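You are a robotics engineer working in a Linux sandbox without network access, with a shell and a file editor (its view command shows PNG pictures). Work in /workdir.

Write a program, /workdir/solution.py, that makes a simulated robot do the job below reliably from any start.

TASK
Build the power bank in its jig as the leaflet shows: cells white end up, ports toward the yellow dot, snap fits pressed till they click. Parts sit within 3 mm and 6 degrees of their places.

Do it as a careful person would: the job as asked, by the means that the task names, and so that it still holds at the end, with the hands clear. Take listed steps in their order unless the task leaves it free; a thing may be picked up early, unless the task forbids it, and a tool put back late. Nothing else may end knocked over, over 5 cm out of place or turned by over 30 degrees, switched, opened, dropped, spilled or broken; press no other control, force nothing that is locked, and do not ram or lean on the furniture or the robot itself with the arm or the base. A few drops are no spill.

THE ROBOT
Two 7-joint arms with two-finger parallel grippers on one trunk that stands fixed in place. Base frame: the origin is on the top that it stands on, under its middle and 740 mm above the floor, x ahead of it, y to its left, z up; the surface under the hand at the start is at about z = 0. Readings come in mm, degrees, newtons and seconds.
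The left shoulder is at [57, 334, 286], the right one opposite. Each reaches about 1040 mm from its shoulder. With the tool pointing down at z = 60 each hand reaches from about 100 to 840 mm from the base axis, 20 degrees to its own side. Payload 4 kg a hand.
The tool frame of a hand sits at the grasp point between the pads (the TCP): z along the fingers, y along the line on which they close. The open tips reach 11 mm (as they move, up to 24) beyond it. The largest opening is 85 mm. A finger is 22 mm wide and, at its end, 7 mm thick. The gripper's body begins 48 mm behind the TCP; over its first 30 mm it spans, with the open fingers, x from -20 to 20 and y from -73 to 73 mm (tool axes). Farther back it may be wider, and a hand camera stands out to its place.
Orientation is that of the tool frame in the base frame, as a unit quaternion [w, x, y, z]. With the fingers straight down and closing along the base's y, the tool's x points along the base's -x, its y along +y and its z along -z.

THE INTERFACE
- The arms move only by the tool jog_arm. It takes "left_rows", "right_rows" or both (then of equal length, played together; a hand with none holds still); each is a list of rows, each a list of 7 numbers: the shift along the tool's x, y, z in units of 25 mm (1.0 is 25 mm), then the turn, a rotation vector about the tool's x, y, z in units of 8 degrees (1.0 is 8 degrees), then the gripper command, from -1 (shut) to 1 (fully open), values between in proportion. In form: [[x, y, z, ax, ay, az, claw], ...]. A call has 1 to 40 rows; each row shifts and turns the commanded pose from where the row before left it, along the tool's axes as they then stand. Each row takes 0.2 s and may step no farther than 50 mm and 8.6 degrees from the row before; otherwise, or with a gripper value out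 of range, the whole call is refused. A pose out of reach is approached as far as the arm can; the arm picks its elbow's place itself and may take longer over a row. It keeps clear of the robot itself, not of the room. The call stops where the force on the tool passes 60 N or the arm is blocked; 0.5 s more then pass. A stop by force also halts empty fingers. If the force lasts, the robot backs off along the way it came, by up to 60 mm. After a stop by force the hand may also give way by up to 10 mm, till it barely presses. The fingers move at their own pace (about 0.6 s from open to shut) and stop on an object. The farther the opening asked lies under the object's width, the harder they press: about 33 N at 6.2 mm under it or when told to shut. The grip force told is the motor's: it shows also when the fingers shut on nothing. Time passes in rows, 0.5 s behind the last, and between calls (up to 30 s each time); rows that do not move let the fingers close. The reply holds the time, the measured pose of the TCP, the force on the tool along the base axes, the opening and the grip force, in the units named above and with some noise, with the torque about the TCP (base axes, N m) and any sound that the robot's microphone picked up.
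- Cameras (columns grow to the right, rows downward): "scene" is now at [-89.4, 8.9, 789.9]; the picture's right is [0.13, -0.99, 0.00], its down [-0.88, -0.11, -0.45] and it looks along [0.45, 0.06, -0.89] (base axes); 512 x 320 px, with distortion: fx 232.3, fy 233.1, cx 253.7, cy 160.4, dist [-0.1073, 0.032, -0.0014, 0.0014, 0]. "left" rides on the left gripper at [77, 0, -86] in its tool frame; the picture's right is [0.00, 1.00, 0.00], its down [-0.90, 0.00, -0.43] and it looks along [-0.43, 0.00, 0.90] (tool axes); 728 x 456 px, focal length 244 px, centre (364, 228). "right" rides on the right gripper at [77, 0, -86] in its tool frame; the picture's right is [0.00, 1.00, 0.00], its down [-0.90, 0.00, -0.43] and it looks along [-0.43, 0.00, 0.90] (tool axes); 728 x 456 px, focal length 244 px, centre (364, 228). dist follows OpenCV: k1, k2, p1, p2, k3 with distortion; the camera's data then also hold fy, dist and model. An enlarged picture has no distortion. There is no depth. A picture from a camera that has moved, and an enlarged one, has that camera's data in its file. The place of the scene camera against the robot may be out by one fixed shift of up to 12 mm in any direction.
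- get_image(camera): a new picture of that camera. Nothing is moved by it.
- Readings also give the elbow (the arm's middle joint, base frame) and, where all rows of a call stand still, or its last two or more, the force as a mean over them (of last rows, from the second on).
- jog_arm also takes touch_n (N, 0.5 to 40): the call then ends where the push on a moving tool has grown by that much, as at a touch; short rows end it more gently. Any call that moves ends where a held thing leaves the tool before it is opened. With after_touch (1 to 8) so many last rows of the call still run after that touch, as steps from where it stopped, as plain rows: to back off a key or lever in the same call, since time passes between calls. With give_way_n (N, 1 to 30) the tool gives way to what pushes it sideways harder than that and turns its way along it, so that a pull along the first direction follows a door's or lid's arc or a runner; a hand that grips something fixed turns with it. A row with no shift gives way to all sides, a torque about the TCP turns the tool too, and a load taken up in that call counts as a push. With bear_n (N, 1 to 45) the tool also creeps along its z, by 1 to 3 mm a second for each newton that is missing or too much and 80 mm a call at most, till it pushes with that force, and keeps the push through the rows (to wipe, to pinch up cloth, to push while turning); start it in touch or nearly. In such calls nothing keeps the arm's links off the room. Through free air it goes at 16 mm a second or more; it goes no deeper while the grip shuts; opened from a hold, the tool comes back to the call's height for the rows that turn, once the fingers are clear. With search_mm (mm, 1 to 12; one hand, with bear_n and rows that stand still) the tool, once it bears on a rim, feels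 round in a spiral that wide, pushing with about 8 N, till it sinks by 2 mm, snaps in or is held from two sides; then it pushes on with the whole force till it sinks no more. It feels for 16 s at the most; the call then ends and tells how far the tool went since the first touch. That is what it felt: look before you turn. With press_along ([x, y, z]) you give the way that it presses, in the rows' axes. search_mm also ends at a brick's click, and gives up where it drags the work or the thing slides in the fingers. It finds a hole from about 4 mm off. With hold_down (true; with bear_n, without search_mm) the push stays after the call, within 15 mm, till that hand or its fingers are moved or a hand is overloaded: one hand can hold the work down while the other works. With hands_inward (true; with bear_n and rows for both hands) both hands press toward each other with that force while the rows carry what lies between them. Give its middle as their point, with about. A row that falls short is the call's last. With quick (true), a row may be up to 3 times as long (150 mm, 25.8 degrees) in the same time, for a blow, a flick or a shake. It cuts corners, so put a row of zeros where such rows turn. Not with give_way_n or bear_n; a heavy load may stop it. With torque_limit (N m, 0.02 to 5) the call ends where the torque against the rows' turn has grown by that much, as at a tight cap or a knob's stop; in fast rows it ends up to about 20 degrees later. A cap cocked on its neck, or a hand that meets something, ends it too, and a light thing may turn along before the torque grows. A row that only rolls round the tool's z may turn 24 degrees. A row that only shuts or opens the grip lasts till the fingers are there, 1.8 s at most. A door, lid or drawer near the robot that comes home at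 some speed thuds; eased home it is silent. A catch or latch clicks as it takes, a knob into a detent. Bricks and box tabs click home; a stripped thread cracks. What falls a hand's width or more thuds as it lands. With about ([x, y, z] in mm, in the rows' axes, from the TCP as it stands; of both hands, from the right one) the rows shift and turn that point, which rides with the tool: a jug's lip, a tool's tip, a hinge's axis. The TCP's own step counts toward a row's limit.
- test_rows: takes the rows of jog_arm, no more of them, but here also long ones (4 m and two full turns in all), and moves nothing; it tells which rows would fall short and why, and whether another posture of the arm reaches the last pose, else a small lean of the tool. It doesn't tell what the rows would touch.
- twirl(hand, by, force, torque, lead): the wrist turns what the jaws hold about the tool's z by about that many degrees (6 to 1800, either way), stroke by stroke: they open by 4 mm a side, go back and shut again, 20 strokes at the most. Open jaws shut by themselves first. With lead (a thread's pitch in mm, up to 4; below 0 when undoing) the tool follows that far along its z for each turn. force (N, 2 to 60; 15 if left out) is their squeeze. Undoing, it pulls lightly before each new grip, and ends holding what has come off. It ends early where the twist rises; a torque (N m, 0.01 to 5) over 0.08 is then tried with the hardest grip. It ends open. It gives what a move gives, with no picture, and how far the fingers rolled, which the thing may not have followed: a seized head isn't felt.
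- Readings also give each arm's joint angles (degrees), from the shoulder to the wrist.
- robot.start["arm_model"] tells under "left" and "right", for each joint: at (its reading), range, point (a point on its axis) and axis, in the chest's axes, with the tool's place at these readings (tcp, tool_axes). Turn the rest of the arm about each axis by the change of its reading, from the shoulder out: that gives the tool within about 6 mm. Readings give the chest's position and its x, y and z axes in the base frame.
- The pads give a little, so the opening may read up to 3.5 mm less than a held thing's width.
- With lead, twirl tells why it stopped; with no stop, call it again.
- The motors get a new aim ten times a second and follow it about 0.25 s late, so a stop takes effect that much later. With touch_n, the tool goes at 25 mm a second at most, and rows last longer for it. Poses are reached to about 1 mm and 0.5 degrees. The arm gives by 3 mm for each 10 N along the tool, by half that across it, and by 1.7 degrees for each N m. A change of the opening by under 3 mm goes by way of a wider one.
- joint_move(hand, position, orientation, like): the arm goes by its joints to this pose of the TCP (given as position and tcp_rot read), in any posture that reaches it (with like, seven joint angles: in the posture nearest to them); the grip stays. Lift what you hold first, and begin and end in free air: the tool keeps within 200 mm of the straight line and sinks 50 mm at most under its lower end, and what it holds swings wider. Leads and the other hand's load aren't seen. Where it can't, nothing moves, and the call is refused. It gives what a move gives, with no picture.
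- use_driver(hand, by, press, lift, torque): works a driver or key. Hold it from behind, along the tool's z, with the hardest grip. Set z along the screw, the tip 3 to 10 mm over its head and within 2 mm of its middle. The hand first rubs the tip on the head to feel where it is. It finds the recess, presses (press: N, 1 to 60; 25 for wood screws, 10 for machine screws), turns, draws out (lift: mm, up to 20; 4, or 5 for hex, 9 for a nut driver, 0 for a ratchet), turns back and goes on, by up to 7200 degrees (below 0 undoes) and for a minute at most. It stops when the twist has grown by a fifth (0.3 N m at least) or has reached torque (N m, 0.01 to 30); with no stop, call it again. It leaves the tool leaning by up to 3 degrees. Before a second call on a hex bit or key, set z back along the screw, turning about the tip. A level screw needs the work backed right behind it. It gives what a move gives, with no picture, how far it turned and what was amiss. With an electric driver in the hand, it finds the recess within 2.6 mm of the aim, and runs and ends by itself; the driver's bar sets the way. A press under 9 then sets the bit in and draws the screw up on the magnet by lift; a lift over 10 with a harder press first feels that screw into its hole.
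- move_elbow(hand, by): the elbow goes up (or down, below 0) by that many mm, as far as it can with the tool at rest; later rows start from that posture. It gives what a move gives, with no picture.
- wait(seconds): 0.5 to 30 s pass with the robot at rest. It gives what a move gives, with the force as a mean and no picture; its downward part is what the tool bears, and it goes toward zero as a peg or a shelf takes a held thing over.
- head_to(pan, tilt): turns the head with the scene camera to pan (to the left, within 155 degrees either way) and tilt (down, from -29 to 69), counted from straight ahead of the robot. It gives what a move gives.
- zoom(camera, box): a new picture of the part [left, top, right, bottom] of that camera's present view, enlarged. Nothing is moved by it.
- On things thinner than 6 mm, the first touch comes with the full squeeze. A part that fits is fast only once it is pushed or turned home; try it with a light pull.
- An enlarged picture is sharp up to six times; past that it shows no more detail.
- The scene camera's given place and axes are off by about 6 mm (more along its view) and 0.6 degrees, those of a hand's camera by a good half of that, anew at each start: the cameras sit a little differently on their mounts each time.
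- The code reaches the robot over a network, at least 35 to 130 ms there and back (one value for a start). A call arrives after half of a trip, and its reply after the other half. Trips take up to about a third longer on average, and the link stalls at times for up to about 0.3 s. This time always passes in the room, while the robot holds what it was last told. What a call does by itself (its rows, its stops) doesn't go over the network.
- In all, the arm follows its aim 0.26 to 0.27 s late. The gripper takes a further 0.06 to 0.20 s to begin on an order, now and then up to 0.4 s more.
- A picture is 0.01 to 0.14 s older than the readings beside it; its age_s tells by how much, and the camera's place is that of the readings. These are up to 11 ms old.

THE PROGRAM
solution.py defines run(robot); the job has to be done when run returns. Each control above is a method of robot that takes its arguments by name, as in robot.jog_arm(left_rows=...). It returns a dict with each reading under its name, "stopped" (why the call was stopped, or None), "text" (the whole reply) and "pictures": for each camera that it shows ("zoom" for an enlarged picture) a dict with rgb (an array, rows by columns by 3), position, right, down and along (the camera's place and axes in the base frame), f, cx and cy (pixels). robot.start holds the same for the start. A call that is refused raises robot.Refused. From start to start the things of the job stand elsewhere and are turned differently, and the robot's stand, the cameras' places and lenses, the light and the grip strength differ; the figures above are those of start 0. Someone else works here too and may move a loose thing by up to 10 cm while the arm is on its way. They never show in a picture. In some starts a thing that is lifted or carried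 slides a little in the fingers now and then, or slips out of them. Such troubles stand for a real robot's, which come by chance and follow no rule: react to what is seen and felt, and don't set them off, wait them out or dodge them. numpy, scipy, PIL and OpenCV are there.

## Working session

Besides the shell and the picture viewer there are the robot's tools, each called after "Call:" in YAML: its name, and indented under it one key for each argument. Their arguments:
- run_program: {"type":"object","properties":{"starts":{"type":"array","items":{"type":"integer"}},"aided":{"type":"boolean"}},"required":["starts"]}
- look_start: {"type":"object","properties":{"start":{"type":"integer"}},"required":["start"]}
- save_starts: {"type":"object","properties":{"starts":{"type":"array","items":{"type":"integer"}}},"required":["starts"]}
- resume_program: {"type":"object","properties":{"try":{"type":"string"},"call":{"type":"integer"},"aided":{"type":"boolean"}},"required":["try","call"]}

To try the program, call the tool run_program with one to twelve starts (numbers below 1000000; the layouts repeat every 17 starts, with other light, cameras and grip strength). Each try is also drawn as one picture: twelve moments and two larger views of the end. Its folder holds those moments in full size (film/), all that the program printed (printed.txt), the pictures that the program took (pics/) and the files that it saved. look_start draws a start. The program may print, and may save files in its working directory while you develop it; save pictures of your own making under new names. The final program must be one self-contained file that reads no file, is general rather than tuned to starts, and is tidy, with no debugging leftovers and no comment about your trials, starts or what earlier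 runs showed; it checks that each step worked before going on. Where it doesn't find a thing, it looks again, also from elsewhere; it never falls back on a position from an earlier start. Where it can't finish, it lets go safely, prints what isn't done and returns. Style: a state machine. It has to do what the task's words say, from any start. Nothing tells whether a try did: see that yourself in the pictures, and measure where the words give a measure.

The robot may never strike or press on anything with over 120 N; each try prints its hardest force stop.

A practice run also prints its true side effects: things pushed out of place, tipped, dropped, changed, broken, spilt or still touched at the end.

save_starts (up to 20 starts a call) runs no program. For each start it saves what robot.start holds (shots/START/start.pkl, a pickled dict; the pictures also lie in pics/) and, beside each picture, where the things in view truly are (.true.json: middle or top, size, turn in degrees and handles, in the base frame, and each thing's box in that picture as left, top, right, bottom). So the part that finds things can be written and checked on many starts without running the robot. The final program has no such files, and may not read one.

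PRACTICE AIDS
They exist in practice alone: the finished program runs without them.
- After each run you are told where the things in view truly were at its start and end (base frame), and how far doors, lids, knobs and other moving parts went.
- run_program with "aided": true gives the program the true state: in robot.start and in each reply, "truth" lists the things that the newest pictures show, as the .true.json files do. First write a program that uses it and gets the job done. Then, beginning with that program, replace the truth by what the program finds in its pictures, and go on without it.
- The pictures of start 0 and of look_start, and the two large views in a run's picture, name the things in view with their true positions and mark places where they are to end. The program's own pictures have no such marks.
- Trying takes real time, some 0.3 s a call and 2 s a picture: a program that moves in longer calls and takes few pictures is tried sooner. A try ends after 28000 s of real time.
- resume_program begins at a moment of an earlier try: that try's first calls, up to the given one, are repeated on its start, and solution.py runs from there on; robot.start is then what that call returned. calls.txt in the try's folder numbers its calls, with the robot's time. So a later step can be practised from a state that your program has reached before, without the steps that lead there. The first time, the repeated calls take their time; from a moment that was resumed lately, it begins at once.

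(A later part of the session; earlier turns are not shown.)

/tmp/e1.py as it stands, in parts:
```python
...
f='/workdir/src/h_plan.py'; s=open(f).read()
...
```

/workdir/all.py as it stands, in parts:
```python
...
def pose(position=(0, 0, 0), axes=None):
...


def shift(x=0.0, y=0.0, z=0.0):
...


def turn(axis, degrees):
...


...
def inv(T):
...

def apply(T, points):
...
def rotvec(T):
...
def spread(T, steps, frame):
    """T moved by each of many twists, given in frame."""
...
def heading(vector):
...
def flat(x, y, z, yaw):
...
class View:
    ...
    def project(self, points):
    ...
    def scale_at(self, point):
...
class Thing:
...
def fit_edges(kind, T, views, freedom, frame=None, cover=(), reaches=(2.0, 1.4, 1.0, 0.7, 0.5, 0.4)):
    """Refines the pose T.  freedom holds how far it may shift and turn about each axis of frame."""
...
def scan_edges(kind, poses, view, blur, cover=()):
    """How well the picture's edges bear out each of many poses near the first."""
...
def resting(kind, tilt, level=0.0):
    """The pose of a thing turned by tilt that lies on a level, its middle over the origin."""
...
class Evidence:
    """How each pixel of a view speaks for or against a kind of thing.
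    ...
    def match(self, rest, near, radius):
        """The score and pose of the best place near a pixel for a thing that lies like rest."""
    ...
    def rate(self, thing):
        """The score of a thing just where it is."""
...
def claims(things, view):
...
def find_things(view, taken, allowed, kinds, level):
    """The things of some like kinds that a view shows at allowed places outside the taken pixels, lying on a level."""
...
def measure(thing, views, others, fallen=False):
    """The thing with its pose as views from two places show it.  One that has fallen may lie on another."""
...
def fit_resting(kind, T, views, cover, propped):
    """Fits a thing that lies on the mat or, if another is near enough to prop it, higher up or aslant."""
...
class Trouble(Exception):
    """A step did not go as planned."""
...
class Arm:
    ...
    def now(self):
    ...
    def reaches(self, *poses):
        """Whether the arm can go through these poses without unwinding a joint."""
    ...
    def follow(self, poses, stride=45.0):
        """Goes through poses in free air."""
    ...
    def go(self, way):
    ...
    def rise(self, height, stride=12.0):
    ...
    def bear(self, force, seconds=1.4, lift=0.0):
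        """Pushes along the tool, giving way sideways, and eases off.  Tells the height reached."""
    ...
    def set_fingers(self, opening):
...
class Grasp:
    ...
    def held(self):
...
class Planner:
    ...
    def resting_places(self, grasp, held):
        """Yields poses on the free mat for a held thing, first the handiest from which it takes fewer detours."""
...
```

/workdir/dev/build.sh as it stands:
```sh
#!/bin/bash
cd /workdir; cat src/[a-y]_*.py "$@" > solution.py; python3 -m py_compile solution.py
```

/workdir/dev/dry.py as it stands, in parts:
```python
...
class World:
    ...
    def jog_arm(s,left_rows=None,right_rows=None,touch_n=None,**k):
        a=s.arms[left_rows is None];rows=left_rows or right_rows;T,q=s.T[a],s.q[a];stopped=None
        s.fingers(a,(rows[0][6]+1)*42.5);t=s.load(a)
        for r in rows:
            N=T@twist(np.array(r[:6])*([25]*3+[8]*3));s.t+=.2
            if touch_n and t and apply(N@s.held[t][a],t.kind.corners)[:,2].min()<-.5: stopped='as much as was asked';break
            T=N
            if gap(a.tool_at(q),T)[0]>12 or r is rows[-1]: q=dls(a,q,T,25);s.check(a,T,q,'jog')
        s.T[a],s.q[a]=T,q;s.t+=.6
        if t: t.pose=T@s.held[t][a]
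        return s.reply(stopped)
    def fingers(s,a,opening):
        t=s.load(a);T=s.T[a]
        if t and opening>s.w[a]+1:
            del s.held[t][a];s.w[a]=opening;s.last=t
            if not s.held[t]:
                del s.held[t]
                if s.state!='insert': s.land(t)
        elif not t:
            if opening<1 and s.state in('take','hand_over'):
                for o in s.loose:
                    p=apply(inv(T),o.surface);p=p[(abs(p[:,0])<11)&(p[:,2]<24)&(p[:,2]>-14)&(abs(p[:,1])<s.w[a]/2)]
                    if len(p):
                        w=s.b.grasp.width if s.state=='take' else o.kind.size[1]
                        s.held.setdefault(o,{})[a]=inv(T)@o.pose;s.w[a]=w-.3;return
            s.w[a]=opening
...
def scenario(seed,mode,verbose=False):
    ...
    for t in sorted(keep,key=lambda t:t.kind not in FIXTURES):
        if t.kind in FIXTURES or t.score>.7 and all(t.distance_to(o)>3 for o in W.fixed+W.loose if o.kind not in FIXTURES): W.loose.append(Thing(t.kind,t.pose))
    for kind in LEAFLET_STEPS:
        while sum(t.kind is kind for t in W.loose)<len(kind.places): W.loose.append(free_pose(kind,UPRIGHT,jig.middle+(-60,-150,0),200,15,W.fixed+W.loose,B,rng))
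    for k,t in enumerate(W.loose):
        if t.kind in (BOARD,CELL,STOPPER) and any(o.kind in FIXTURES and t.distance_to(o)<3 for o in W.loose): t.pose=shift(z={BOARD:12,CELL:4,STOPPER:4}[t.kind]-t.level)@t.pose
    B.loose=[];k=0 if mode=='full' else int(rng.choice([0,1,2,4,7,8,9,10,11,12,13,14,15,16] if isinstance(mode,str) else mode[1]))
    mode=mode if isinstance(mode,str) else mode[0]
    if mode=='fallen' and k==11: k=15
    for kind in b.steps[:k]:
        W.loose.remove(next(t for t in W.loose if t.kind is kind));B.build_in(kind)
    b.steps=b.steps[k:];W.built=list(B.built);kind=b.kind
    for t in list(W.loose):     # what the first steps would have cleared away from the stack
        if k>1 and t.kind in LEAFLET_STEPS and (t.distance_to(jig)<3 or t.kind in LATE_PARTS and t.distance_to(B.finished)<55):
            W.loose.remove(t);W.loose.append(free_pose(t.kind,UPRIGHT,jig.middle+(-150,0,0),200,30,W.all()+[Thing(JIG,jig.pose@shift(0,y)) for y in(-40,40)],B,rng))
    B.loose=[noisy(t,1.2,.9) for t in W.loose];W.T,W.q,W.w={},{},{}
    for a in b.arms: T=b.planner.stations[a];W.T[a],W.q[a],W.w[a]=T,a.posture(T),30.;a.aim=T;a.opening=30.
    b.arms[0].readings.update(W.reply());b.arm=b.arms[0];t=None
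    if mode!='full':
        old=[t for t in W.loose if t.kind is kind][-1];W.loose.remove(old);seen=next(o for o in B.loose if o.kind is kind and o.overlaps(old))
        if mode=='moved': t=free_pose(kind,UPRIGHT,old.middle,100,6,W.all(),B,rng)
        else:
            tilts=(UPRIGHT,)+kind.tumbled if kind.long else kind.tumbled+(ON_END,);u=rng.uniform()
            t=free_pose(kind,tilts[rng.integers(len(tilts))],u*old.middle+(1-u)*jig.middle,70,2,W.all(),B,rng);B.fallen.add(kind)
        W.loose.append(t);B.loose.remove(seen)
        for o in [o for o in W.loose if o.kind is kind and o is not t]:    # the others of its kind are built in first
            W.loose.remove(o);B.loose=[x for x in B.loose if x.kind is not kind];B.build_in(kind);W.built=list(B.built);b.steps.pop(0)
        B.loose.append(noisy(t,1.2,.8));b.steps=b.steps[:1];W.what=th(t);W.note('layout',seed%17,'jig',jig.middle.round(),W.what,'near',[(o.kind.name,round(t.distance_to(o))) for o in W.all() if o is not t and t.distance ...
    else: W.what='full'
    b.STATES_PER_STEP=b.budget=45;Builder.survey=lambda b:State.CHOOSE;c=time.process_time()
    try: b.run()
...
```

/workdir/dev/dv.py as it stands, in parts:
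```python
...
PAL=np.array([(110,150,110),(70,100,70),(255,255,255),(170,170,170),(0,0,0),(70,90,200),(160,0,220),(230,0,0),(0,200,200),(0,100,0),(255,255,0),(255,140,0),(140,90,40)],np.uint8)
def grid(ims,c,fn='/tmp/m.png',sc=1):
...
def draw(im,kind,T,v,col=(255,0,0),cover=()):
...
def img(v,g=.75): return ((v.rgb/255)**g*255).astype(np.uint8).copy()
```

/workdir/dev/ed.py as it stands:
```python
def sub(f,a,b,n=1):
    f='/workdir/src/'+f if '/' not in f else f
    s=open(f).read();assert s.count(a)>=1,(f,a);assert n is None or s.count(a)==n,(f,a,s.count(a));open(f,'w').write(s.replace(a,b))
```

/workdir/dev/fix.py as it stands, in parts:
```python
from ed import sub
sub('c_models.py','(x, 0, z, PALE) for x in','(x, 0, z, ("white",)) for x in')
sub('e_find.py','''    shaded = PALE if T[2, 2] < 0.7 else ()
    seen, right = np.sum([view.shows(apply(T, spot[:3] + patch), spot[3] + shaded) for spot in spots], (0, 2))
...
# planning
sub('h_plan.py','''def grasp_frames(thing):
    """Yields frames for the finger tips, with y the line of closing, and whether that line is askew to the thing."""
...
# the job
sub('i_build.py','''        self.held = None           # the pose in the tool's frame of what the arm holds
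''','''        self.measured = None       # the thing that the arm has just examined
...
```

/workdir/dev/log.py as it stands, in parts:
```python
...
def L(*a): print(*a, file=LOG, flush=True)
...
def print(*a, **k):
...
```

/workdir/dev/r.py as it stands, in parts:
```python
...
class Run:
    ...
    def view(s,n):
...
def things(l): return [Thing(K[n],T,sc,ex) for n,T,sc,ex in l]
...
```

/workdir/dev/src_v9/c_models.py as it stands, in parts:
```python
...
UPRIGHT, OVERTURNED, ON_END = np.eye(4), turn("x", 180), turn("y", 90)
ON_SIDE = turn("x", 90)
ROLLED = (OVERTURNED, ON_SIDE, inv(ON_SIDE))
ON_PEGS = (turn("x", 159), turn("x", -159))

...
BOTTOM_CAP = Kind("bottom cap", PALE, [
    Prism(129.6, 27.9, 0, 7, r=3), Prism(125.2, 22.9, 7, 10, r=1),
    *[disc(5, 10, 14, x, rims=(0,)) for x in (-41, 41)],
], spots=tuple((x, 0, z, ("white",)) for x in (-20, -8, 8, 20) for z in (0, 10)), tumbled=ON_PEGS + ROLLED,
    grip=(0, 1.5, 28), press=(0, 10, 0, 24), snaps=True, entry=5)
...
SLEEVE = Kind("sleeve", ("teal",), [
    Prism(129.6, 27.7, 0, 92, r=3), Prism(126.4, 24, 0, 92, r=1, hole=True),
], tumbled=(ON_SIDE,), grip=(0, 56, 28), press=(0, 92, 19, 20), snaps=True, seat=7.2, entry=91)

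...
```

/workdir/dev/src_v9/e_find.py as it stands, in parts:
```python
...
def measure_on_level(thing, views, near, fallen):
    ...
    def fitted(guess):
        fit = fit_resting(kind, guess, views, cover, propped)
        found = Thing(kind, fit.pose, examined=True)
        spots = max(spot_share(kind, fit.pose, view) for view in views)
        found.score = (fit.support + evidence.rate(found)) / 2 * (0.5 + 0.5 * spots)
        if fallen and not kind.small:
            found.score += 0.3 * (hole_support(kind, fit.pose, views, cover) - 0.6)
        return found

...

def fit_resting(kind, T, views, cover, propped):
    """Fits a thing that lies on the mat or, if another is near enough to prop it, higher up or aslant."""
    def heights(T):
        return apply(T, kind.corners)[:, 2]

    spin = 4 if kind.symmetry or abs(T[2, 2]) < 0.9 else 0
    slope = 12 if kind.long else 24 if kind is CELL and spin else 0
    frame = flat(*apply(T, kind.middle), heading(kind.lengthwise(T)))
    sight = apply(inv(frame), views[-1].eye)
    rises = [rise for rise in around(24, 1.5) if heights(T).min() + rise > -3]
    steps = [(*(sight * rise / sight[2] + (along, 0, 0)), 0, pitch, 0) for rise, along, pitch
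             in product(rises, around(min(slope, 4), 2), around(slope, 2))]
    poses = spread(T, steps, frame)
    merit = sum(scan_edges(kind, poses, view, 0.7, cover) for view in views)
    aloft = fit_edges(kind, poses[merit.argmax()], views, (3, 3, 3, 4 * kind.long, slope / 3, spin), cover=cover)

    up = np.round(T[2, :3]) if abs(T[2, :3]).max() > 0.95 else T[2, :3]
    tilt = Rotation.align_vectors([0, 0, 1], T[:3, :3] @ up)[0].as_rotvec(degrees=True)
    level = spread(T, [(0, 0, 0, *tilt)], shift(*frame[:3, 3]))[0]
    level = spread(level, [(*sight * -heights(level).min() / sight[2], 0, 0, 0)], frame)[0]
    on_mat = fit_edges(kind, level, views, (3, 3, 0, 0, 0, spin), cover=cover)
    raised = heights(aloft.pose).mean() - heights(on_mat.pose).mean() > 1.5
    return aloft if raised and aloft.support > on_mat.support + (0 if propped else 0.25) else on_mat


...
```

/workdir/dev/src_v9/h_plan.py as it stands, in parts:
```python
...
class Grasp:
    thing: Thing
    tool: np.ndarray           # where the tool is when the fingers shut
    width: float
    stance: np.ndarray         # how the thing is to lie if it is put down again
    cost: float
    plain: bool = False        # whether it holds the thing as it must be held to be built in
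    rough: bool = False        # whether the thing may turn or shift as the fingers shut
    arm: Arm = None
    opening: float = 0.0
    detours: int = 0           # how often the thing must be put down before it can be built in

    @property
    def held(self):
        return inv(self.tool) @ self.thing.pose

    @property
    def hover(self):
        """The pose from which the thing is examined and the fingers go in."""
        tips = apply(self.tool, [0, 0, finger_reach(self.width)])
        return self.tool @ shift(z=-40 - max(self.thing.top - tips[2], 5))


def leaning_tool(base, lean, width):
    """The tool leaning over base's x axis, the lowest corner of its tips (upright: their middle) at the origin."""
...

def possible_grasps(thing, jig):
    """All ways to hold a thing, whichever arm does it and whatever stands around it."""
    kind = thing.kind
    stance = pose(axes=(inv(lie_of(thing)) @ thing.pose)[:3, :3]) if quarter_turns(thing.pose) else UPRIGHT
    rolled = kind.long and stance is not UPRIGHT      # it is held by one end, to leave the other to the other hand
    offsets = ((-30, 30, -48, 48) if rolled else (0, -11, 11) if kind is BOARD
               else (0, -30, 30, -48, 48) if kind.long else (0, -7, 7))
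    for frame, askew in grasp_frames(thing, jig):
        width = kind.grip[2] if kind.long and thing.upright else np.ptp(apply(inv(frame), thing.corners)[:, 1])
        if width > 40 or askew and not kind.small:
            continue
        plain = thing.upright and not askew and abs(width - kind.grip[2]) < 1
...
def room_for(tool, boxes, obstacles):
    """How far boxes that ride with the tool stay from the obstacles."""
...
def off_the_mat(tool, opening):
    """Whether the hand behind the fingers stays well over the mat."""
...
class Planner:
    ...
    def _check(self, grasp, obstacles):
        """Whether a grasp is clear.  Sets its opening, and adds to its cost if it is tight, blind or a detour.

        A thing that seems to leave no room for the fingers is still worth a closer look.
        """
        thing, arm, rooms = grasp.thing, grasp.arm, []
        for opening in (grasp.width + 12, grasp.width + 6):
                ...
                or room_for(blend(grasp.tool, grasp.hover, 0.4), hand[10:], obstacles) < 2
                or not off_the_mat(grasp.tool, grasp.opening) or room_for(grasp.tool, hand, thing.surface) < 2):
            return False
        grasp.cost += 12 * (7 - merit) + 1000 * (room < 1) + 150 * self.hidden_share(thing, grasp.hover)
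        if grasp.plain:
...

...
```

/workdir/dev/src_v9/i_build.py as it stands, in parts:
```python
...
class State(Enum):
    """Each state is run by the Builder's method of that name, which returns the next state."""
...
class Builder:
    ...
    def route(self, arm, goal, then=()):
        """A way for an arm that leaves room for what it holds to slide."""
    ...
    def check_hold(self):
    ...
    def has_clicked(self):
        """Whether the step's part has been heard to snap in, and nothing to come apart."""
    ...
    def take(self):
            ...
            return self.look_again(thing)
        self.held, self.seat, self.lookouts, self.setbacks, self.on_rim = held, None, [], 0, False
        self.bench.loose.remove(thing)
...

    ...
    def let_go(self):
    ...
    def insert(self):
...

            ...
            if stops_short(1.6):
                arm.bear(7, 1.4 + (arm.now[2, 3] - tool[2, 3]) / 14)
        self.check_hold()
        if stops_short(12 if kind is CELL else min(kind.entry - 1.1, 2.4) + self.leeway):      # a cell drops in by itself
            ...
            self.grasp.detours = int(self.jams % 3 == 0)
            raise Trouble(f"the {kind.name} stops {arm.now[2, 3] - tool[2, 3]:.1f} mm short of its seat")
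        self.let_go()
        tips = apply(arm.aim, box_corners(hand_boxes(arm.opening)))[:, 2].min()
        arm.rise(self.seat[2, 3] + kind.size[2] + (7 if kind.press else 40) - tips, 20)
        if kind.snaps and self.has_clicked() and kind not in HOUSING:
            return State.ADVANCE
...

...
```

```bash
cd /workdir/dev; cat > x.py <<'E'
from ed import sub
sub('c_models.py','''], tumbled=(ON_SIDE,), grip=(0, 56, 28), press''','''], tumbled=(ON_SIDE,) + LEANING, grip=(0, 56, 28), press''')
sub('c_models.py','''ON_PEGS = (''','''LEANING = tuple(turn("x", way * roll) for roll in (14, 28, 44, 60, 76) for way in (1, -1))
ON_PEGS = (''')
sub('h_plan.py','''    arm: Arm = None
''','''    hanging: np.ndarray = None     # the pose in the tool's frame into which it swings as it is lifted, if it does
    arm: Arm = None
''')
sub('h_plan.py','''def possible_grasps(thing, jig):
    """All ways to hold a thing, whichever arm does it and whatever stands around it."""
    kind = thing.kind
''','''def wall_grasps(thing, wall=1.8, depth=21):
    """The grasps of a tube by its upper wall, one finger in its mouth.  Lifted so, it comes into line with the tool."""
    kind = thing.kind
    for end, side, offset, slant, spin in product((0, 180), (0, 180), (0, -30, 30), (0, 20, 35, 45, 60), (0, 180)):
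        grip = shift(offset, kind.size[1] / 2, kind.size[2] - depth)
        base = thing.pose @ shift(*kind.middle) @ turn("y", end) @ turn("z", side) @ shift(*-kind.middle) @ grip
        width = depth * np.sin(np.radians(slant)) + wall * np.cos(np.radians(slant))
        tool = leaning_tool(base @ turn("x", -slant) @ flat(0, -width / 2, 0, spin), 0, width)
        if tool[2, 2] < -0.6 and base[2, 1] > -0.1:
            yield Grasp(thing, tool, width, UPRIGHT, abs(offset) + slant,
                        hanging=inv(leaning_tool(grip @ flat(0, -wall / 2, 0, spin), 0, wall)))


def possible_grasps(thing, jig):
    """All ways to hold a thing, whichever arm does it and whatever stands around it."""
    kind = thing.kind
    if kind is SLEEVE:
        yield from wall_grasps(thing)
''')
sub('h_plan.py','''                or not off_the_mat(grasp.tool, grasp.opening) or room_for(grasp.tool, hand, thing.surface) < 2):''','''                or not off_the_mat(grasp.tool, grasp.opening)
                or grasp.hanging is None and room_for(grasp.tool, hand, thing.surface) < 2):''')
sub('i_build.py','''        self.held, self.seat, self.lookouts, self.setbacks''','''        if grasp.hanging is not None:
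            held, grasp.width = grasp.hanging, 0
        self.held, self.seat, self.lookouts, self.setbacks''')
E
python3 x.py; cat > x1.py <<'E'
from r import *
import time
R=Run('037_start148')
for k,c in enumerate(R.C):
    if c[0]=='measure' and c[2][0][0]=='sleeve':
        V=[R.view(n) for n in c[1]];t=things(c[2])[0];o=things(c[3]);t0=time.time()
        m=measure(t,V,o,c[5]);print(k,c[1],m.middle,np.degrees(np.arccos(m.pose[2,2])),heading(m.pose[:3,0]),m.score,time.time()-t0)
ims=[draw(img(v),SLEEVE,m.pose,v) for v in V]
for n in (c[1][0] if 0 else V and R.C[53][1][0]-1,R.C[53][1][0]):
    v=R.view(n);t0=time.time();f=find_things(v,claims(o[:5],v),None,(SLEEVE,),0.);im=img(v)
    for m in f: print(n,m.middle,np.degrees(np.arccos(m.pose[2,2])),m.score,time.time()-t0);draw(im,SLEEVE,m.pose,v)
    ims.append(im)
grid(ims,2)
E
timeout 300 python3 x1.py
```

```text
50 [57, 58] [400.82  32.49  46.  ] 0.0 96.98095052137394 0.9029067603335983 0.7389860153198242
53 [60, 61] [456.14  30.21  13.85] 90.0 89.98536138040384 0.5147583611999456 4.650228023529053
59 [423.5   49.32  46.  ] 0.0 0.5444676965475083 2.0994713306427
60 [441.07  38.09  46.  ] 0.0 0.6075841277837754 1.9824004173278809
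```

View /tmp/m.png

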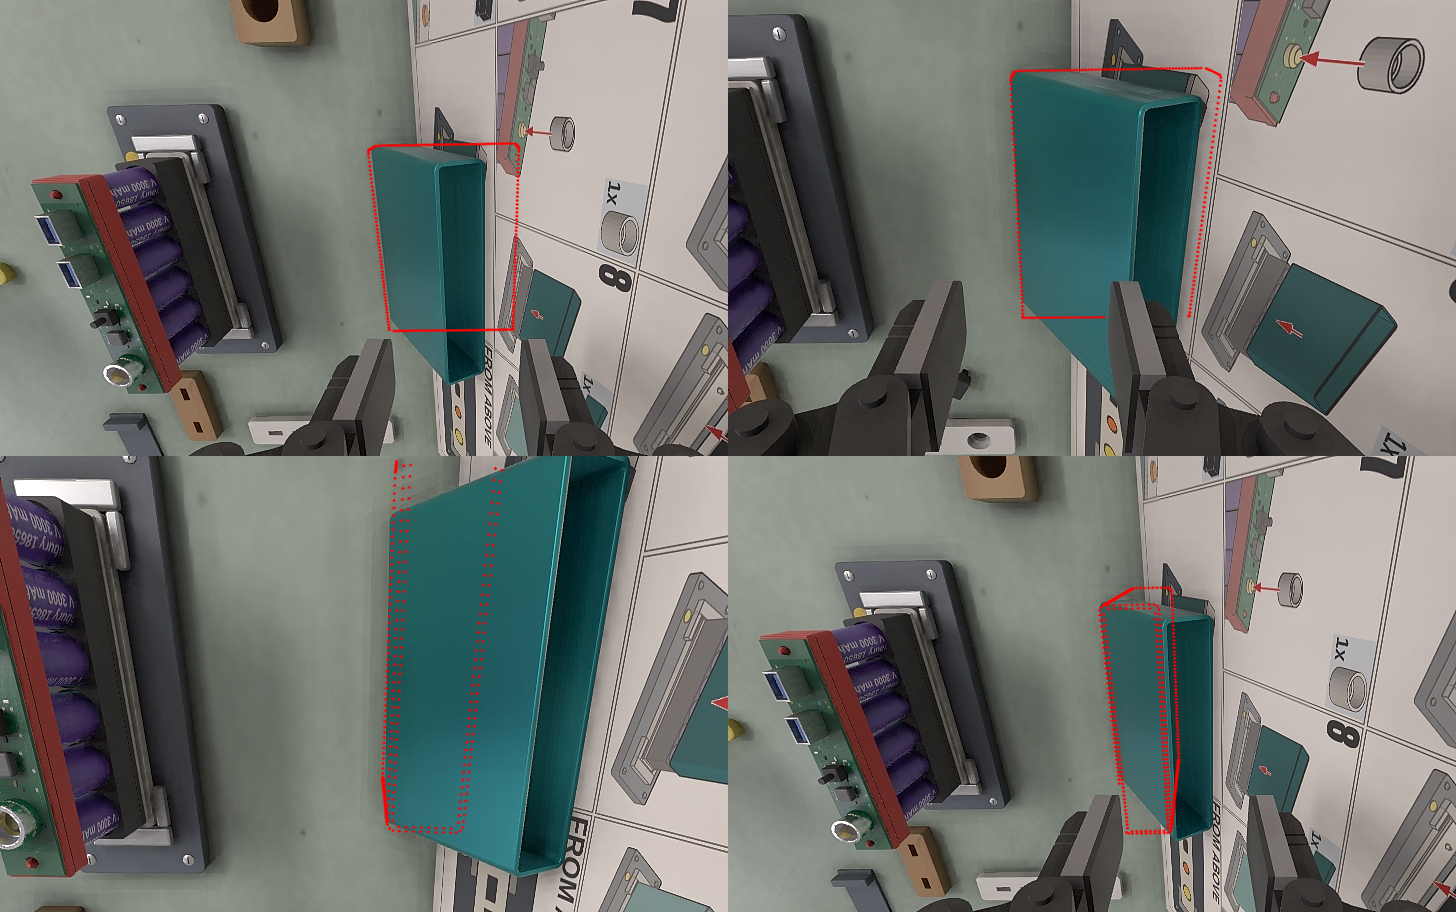

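```bash
cd /workdir/dev; cat > x1.py <<'E'
from r import *
import time
R=Run('037_start148');c=R.C[53]
V=[R.view(n) for n in c[1]];t=things(c[2])[0];o=things(c[3]);v=V[1]
ev=Evidence(SLEEVE,v,claims([],v));ims=[PAL[v.labels],np.dstack([ev.own*255]*3).astype(np.uint8)]
for tilt in (UPRIGHT,)+SLEEVE.tumbled:
  for rad in (16,40):
    s,T=ev.match(resting(SLEEVE,tilt),v.project(t.middle),rad/v.scale_at(t.middle));f=fit_resting(SLEEVE,T,V,[],False)
    print(rad,rotvec(tilt)[0].round(),round(s,2),apply(T,SLEEVE.middle),heading(T[:3,0]).round(),round(f.support,2),np.degrees(np.arccos(f.pose[2,2])).round(1),round(ev.rate(Thing(SLEEVE,f.pose)),2))
grid(ims,2)
E
timeout 300 python3 x1.py
```

```text
16 0.0 0.53 [431.15  38.6   46.  ] 93.0 0.19 0.0 0.39
40 0.0 0.53 [466.24  38.17  46.  ] 96.0 0.38 0.0 0.49
16 90.0 0.81 [455.83  29.91  13.85] 90.0 0.35 90.0 0.74
40 90.0 0.8 [456.56  30.78  13.85] 90.0 0.32 90.0 0.74
16 14.0 0.62 [434.23  30.51  47.98] 93.0 0.19 0.0 0.2
40 14.0 0.62 [433.25  31.62  47.98] 93.0 0.47 15.5 0.49
16 -14.0 0.56 [442.25  39.32  47.98] 92.0 0.28 0.0 0.21
40 -14.0 0.56 [441.27  40.39  47.98] 92.0 0.24 0.0 0.22
16 28.0 0.81 [444.26  35.04  47.12] 90.0 0.38 28.0 0.49
40 28.0 0.81 [442.7   36.75  47.12] 88.0 0.33 28.0 0.6
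16 -28.0 0.61 [463.28  40.05  47.12] 88.0 0.24 28.0 0.48
40 -28.0 0.61 [450.62  40.15  47.12] 93.0 0.19 28.0 0.48
16 44.0 0.72 [450.2   33.77  42.71] 92.0 0.39 44.0 0.62
40 44.0 0.72 [449.73  33.78  42.71] 93.0 0.36 44.0 0.62
16 -44.0 0.8 [456.41  38.95  42.71] 92.0 0.25 44.0 0.75
40 -44.0 0.8 [455.94  38.96  42.71] 92.0 0.23 44.0 0.74
16 60.0 0.71 [456.54  32.44  34.99] 90.0 0.37 60.0 0.64
40 60.0 0.71 [456.73  32.23  34.99] 90.0 0.36 60.0 0.64
16 -60.0 0.76 [457.99  35.91  34.99] 90.0 0.29 60.0 0.7
40 -60.0 0.76 [458.18  35.71  34.99] 90.0 0.3 60.0 0.7
16 76.0 0.75 [457.78  32.04  24.57] 92.0 0.38 90.0 0.43
40 76.0 0.75 [458.29  31.49  24.57] 90.0 0.37 90.0 0.43
16 -76.0 0.77 [457.78  32.04  24.57] 90.0 0.37 90.0 0.43
40 -76.0 0.77 [458.22  33.22  24.57] 90.0 0.39 90.0 0.48
```

```bash
cd /workdir/dev; cat > x1.py <<'E'
from r import *
import time
def fit_leaning(kind, T, views, cover):
    for step in (4, 4, 2, 2, 1, 1):
        poses = spread(T, step * np.array(list(product((0, -1, 1), repeat=6))), T @ shift(*kind.middle))
        T = poses[sum(scan_edges(kind, poses, view, 0.6 * step, cover) for view in views).argmax()]
    return fit_edges(kind, T, views, (3, 3, 3, 4, 2, 4), cover=cover)
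R=Run('037_start148');c=R.C[53]
V=[R.view(n) for n in c[1]];t=things(c[2])[0];o=things(c[3]);v=V[1]
ev=Evidence(SLEEVE,v,claims([],v));ims=[PAL[v.labels],np.dstack([ev.own*255]*3).astype(np.uint8)];best=None
for tilt in (UPRIGHT,)+SLEEVE.tumbled:
    t0=time.time();s,T=ev.match(resting(SLEEVE,tilt),v.project(t.middle),16/v.scale_at(t.middle));f=fit_leaning(SLEEVE,T,V,[])
    print(rotvec(tilt)[0].round(),round(s,2),apply(f.pose,SLEEVE.middle),heading(T[:3,0]).round(),round(f.support,2),np.degrees(np.arccos(f.pose[2,2])).round(1),round(ev.rate(Thing(SLEEVE,f.pose)),2),time.time()-t0)
    if best is None or f.support>best.support: best=f
grid(ims+[draw(img(v),SLEEVE,best.pose,v) for v in V],2)
E
timeout 300 python3 x1.py
```

```text
0.0 0.53 [439.52  32.5   42.88] 93.0 0.34 8.8 0.28 0.8417251110076904
90.0 0.81 [453.79  17.55   0.32] 90.0 0.56 95.4 0.63 0.6429760456085205
14.0 0.62 [433.42  34.38  53.18] 93.0 0.5 15.0 0.52 0.8644981384277344
-14.0 0.56 [456.7   34.27  49.1 ] 92.0 0.42 15.1 0.24 0.8464717864990234
28.0 0.81 [444.4   31.22  45.64] 90.0 0.86 31.1 0.78 0.8677999973297119
-28.0 0.61 [466.04  34.11  52.76] 88.0 0.36 25.8 0.48 0.8501126766204834
44.0 0.72 [453.49  22.21  34.64] 92.0 0.52 50.4 0.49 0.9043569564819336
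-44.0 0.8 [455.88  33.58  29.36] 92.0 0.3 51.3 0.78 0.9133284091949463
60.0 0.71 [453.48  22.08  34.6 ] 90.0 0.53 50.4 0.49 0.8710367679595947
-60.0 0.76 [459.84  32.54  29.66] 90.0 0.39 76.7 0.54 0.8833081722259521
76.0 0.75 [458.26  31.69  26.34] 92.0 0.51 70.4 0.65 0.7532227039337158
-76.0 0.77 [456.12  30.87  21.22] 90.0 0.47 86.2 0.7 0.7400283813476562
```

View /tmp/m.png

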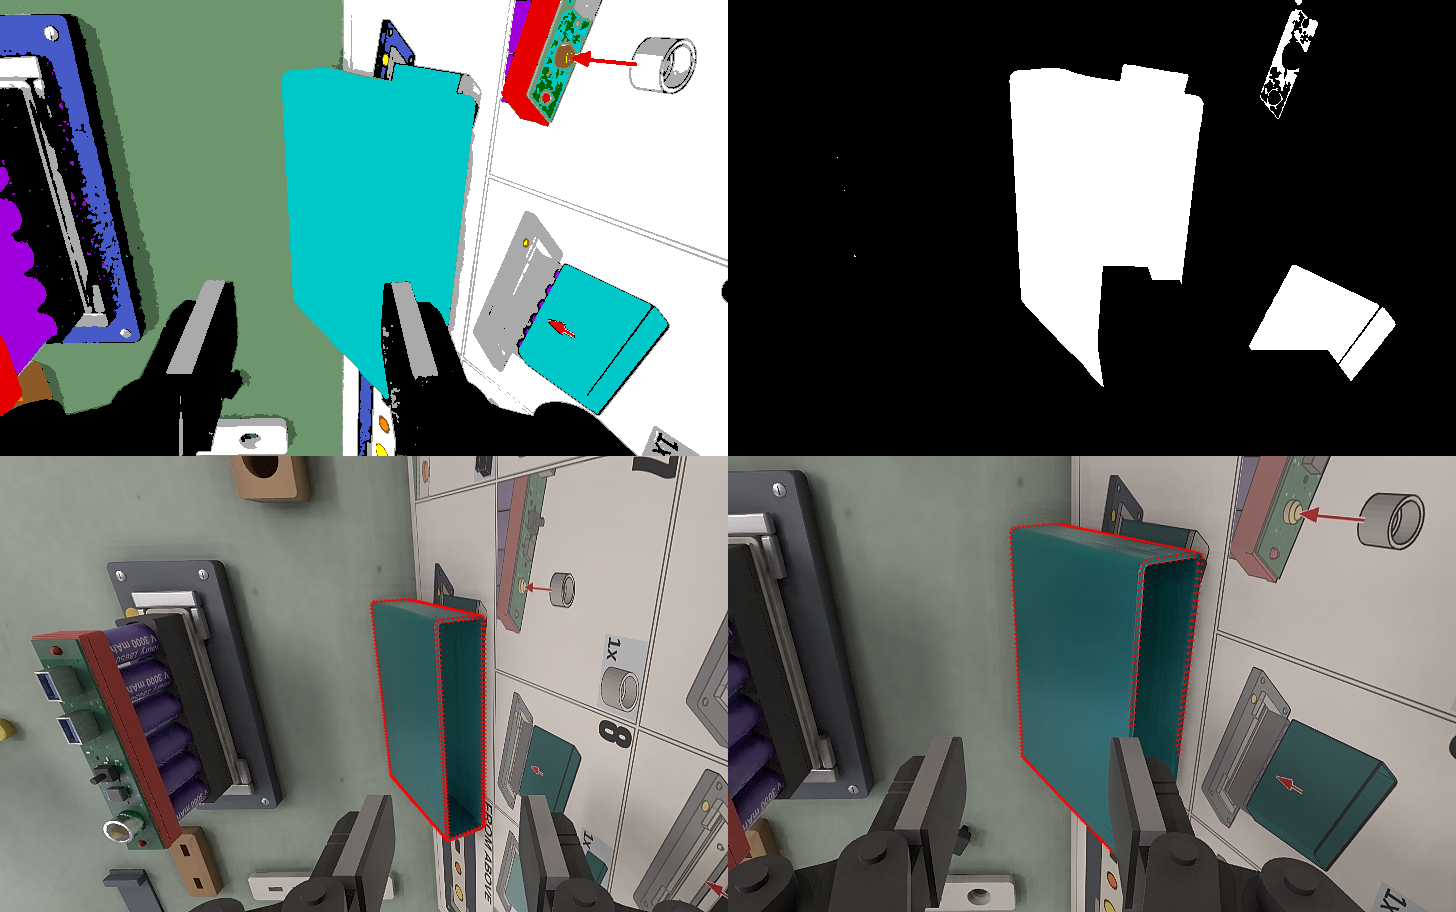

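```bash
cd /workdir/dev; cat > x1.py <<'E'
from r import *
import time
def fit_leaning(kind, T, views, cover, steps, blur, rot, n):
    for step in steps:
        poses = spread(T, step * np.array(list(product((0, -1, 1), repeat=6)))*rot, T @ shift(*kind.middle))
        T = poses[sum(scan_edges(kind, poses, view, blur * step, cover) for view in views).argmax()]
    return fit_edges(kind, T, views, (9, 9, 9, 12, 2, 4), cover=cover,reaches=(6,6,5,5,4,4,3,3)[8-n:]+(2.0, 1.4, 1.0, 0.7, 0.5, 0.4))
R=Run('037_start148');c=R.C[53]
V=[R.view(n) for n in c[1]];t=things(c[2])[0];o=things(c[3]);v=V[1]
ev=Evidence(SLEEVE,v,claims([],v))
Ts=[ev.match(resting(SLEEVE,turn('x',a)),v.project(t.middle),16/v.scale_at(t.middle))[1] for a in (0,14,19,23,28,35,39,44,50)]
for P in (((4,4,2,2,1,1),.6,1,0),((),.6,1,8),((4,4,2),.6,1,8),((4,4,4,3,3,2,2,1),.4,(1,1,1,1.5,.3,.6),0),((4,4,4,3,3,2,2,1),.4,(1,1,1,1.5,.3,.6),4),((4,4,4,3,3,2,2,1),.8,(1,1,1,1.5,.3,.6),4)):
    t0=time.time();print(P,[round(fit_leaning(SLEEVE,T,V,[],*P).support,2) for T in Ts],round(time.time()-t0,1))
E
timeout 300 python3 x1.py
```

```text
((4, 4, 2, 2, 1, 1), 0.6, 1, 0) [0.34, 0.51, 0.51, 0.67, 0.86, 0.86, 0.86, 0.52, 0.53] 5.6
((), 0.6, 1, 8) [0.38, 0.49, 0.45, 0.56, 0.86, 0.54, 0.56, 0.57, 0.57] 0.7
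((4, 4, 2), 0.6, 1, 8) [0.45, 0.51, 0.5, 0.86, 0.86, 0.86, 0.86, 0.53, 0.53] 3.2
((4, 4, 4, 3, 3, 2, 2, 1), 0.4, (1, 1, 1, 1.5, 0.3, 0.6), 0) [0.51, 0.5, 0.5, 0.86, 0.86, 0.86, 0.86, 0.86, 0.53] 6.9
((4, 4, 4, 3, 3, 2, 2, 1), 0.4, (1, 1, 1, 1.5, 0.3, 0.6), 4) [0.49, 0.49, 0.49, 0.86, 0.86, 0.86, 0.86, 0.86, 0.56] 6.9
((4, 4, 4, 3, 3, 2, 2, 1), 0.8, (1, 1, 1, 1.5, 0.3, 0.6), 4) [0.51, 0.5, 0.49, 0.86, 0.61, 0.61, 0.86, 0.86, 0.43] 7.7
```

```bash
cd /workdir/dev; cat > x.py <<'E'
from ed import sub
sub('c_models.py','''for roll in (14, 28, 44, 60, 76) for way''','''for roll in range(15, 90, 15) for way''')
sub('e_find.py','''        fit = fit_resting(kind, guess, views, cover, propped)
''','''        fit = (fit_freely(kind, guess, views, cover) if fallen and kind is SLEEVE
               else fit_resting(kind, guess, views, cover, propped))
''')
sub('e_find.py','''def fit_resting(kind''','''def fit_freely(kind, T, views, cover):
    """Fits a large thing that may lean at any angle."""
    moves = np.array(list(product((0, -1, 1), repeat=6))) * (1, 1, 1, 1.5, 0.3, 0.6)
    for step in (4, 4, 4, 3, 3, 2, 2, 1):
        poses = spread(T, step * moves, T @ shift(*kind.middle))
        T = poses[sum(scan_edges(kind, poses, view, 0.4 * step, cover) for view in views).argmax()]
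    return fit_edges(kind, T, views, (3, 3, 3, 4, 2, 4), cover=cover)


def fit_resting(kind''')
sub('i_build.py','''                arm.bear(7, 1.4 + (arm.now[2, 3] - tool[2, 3]) / 14)
''','''                arm.bear(7, 1.4 + (arm.now[2, 3] - tool[2, 3]) / 14)
''')
sub('i_build.py','''mm short of its seat")
        self.let_go()
''','''mm short of its seat")
        if kind is BOTTOM_CAP and not self.has_clicked():
            arm.rise(1)      # off its catch, which the opening fingers might else jolt shut half way
        self.let_go()
''')
E
python3 x.py; cat > topple.py <<'E'


H = {'n': 3}
_init = Builder.__init__
def _init2(self, robot):
    _init(self, robot); self.steps = [BOTTOM_CAP, SLEEVE]; H['rng'] = np.random.default_rng(int(abs(robot.start['left_position'][0]) * 10)); CUR['cap'] = 800
Builder.__init__ = _init2
Planner.hemmed_in = lambda self: []
_carry = Builder.carry
def _carry2(self):
    arm, g, rng = self.arm, self.grasp, H['rng']
    if self.kind is not SLEEVE or g.thing.kind is not SLEEVE or g.detours or not H['n']: return _carry(self)
    H['n'] -= 1; self.seat = None; self.check_hold(); self.budget = 100; self.visited = []
    places = list(islice(self.planner.resting_places(replace(g, detours=3), self.held), 12))
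    for n in range(80):
        place = places[rng.integers(len(places))] @ turn('z', rng.uniform(-90, 90)) @ shift(z=9) @ turn('x', rng.choice([-24, 24]))
        tool = place @ inv(self.held); way = arm.reaches(tool, shift(z=70) @ tool) and self.route(arm, tool)
        if way: break
    else: L('DEV no drop pose'); return State.CARRY
    L('DEV DROP', place[:3, 3], place[:3, 2]); arm.go(way); arm.set_fingers(60); arm.follow([arm.aim @ shift(z=-70)], 20); arm.set_fingers(0)
    raise Trouble('DEV drop')
Builder.carry = _carry2
E
cd ..; dev/build.sh dev/log.py dev/topple.py; cd dev; sed -i "s/    if mode=='fallen' and k==11: k=15/    if mode=='fallen' and k==11 and seed<1000: k=15/; s/tilts=(UPRIGHT,)+kind.tumbled if kind.long/tilts=(ON_SIDE,) if kind is SLEEVE else (UPRIGHT,)+kind.tumbled if kind.long/" dry.py
python3 - <<'E'
from ed import sub
sub('/workdir/dev/dry.py','''                        s.held.setdefault(o,{})[a]=inv(T)@o.pose;s.w[a]=w-.3;return''','''                        if s.state=='take' and s.b.grasp.hanging is not None: s.held[o]={a:s.b.grasp.hanging};s.w[a]=1.8;s.soft=True;return
                        s.held.setdefault(o,{})[a]=inv(T)@o.pose;s.w[a]=w-.3;return''')
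sub('/workdir/dev/dry.py',"if touch_n and t and apply","if touch_n and t and s.state!='take' and apply")
E
timeout 500 python3 dry.py "fallen:[11]" "range(1000,1034)"
```

```text
1000 ok sleeve [ 371. -392.   14.] yaw -59 tilt 90 t=79 cpu=3 ex 3 det 1 ho 0 se 0 tr 1 
1001 ok sleeve [ 416. -151.   14.] yaw -180 tilt 90 t=77 cpu=2 ex 3 det 1 ho 0 se 0 tr 1 
1002 ok sleeve [ 425. -159.   14.] yaw 167 tilt 90 t=82 cpu=3 ex 3 det 1 ho 0 se 0 tr 1 
1003 ok sleeve [ 444. -142.   14.] yaw -41 tilt 90 t=99 cpu=3 ex 3 det 1 ho 0 se 0 tr 1 
1004 ok sleeve [ 403. -182.   14.] yaw 32 tilt 90 t=76 cpu=2 ex 3 det 1 ho 0 se 0 tr 1 
1005 ok sleeve [ 354. -138.   14.] yaw -114 tilt 90 t=72 cpu=2 ex 3 det 1 ho 0 se 0 tr 1 
1006 ok sleeve [253.  66.  14.] yaw 21 tilt 90 t=76 cpu=2 ex 3 det 1 ho 0 se 0 tr 1 
1007 ok sleeve [ 204. -147.   14.] yaw 62 tilt 90 t=90 cpu=3 ex 3 det 1 ho 0 se 0 tr 1 
1008 ok sleeve [268. -23.  14.] yaw 127 tilt 90 t=72 cpu=2 ex 3 det 0 ho 0 se 0 tr 2 ['arms', 'pole']
1009 ok sleeve [ 431. -343.   14.] yaw 166 tilt 90 t=82 cpu=2 ex 3 det 1 ho 0 se 0 tr 1 
1010 ok sleeve [ 423. -233.   14.] yaw -72 tilt 90 t=86 cpu=2 ex 3 det 0 ho 0 se 0 tr 2 ['arms']
1011 ok sleeve [202. -49.  14.] yaw -124 tilt 90 t=100 cpu=3 ex 4 det 1 ho 0 se 0 tr 2 
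1012 ok sleeve [443.  37.  14.] yaw 99 tilt 90 t=83 cpu=3 ex 3 det 1 ho 0 se 0 tr 1 
1013 FAIL sleeve [ 493. -455.   14.] yaw -101 tilt 90 t=172 cpu=7 ex 0 det 0 ho 0 se 22 tr 0 
1014 ok sleeve [ 451. -317.   14.] yaw -108 tilt 90 t=75 cpu=2 ex 3 det 0 ho 0 se 0 tr 2 
1015 FAIL sleeve [263. 181.  14.] yaw -174 tilt 90 t=167 cpu=9 ex 0 det 0 ho 0 se 22 tr 0 
1016 ok sleeve [442. -56.  14.] yaw -133 tilt 90 t=67 cpu=2 ex 3 det 1 ho 0 se 0 tr 1 
1017 ok sleeve [ 401. -535.   14.] yaw -29 tilt 90 t=84 cpu=3 ex 3 det 1 ho 0 se 0 tr 1 
1018 ok sleeve [ 415. -146.   14.] yaw -109 tilt 90 t=84 cpu=3 ex 3 det 1 ho 0 se 0 tr 1 
1019 ok sleeve [ 446. -185.   14.] yaw 87 tilt 90 t=86 cpu=3 ex 3 det 1 ho 0 se 0 tr 1 
1020 ok sleeve [ 491. -270.   14.] yaw -49 tilt 90 t=78 cpu=2 ex 3 det 1 ho 0 se 0 tr 1 
1021 FAIL sleeve [276.  17.  14.] yaw 107 tilt 90 t=167 cpu=10 ex 0 det 0 ho 0 se 22 tr 0 
1022 ok sleeve [394. -83.  14.] yaw 142 tilt 90 t=100 cpu=3 ex 3 det 1 ho 0 se 0 tr 1 
1023 ok sleeve [188. 104.  14.] yaw 112 tilt 90 t=73 cpu=3 ex 3 det 1 ho 0 se 0 tr 1 
1024 ok sleeve [263. -88.  14.] yaw 69 tilt 90 t=78 cpu=2 ex 3 det 0 ho 0 se 0 tr 2 
1025 FAIL sleeve [465.  72.  14.] yaw -92 tilt 90 t=166 cpu=8 ex 0 det 0 ho 0 se 22 tr 0 
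1026 FAIL sleeve [ 469. -144.   14.] yaw -94 tilt 90 t=171 cpu=8 ex 1 det 0 ho 0 se 21 tr 0 
1027 ok sleeve [ 443. -234.   14.] yaw -89 tilt 90 t=77 cpu=2 ex 3 det 0 ho 0 se 0 tr 2 ['arms']
1028 ok sleeve [267.  23.  14.] yaw -177 tilt 90 t=73 cpu=3 ex 3 det 1 ho 0 se 0 tr 1 
1029 ok sleeve [422.  91.  14.] yaw 10 tilt 90 t=74 cpu=3 ex 3 det 1 ho 0 se 0 tr 1 
1030 FAIL sleeve [ 439. -365.   14.] yaw 98 tilt 90 t=172 cpu=8 ex 0 det 0 ho 0 se 22 tr 0 
1031 FAIL sleeve [ 482. -187.   14.] yaw 82 tilt 90 t=172 cpu=8 ex 0 det 0 ho 0 se 22 tr 0 
1032 ok sleeve [378. -65.  14.] yaw -91 tilt 90 t=88 cpu=3 ex 3 det 1 ho 0 se 0 tr 1 
1033 ok sleeve [435. -18.  14.] yaw 177 tilt 90 t=74 cpu=3 ex 3 det 1 ho 0 se 0 tr 1 
```

```bash
cd /workdir/dev; cat > x.py <<'E'
from ed import sub
sub('h_plan.py','''UPRIGHT, abs(offset) + slant,
''','''UPRIGHT, abs(offset) + slant, rough=True,
''')
E
python3 x.py; cd ..; dev/build.sh dev/log.py dev/topple.py
```

```text
(no output)
```

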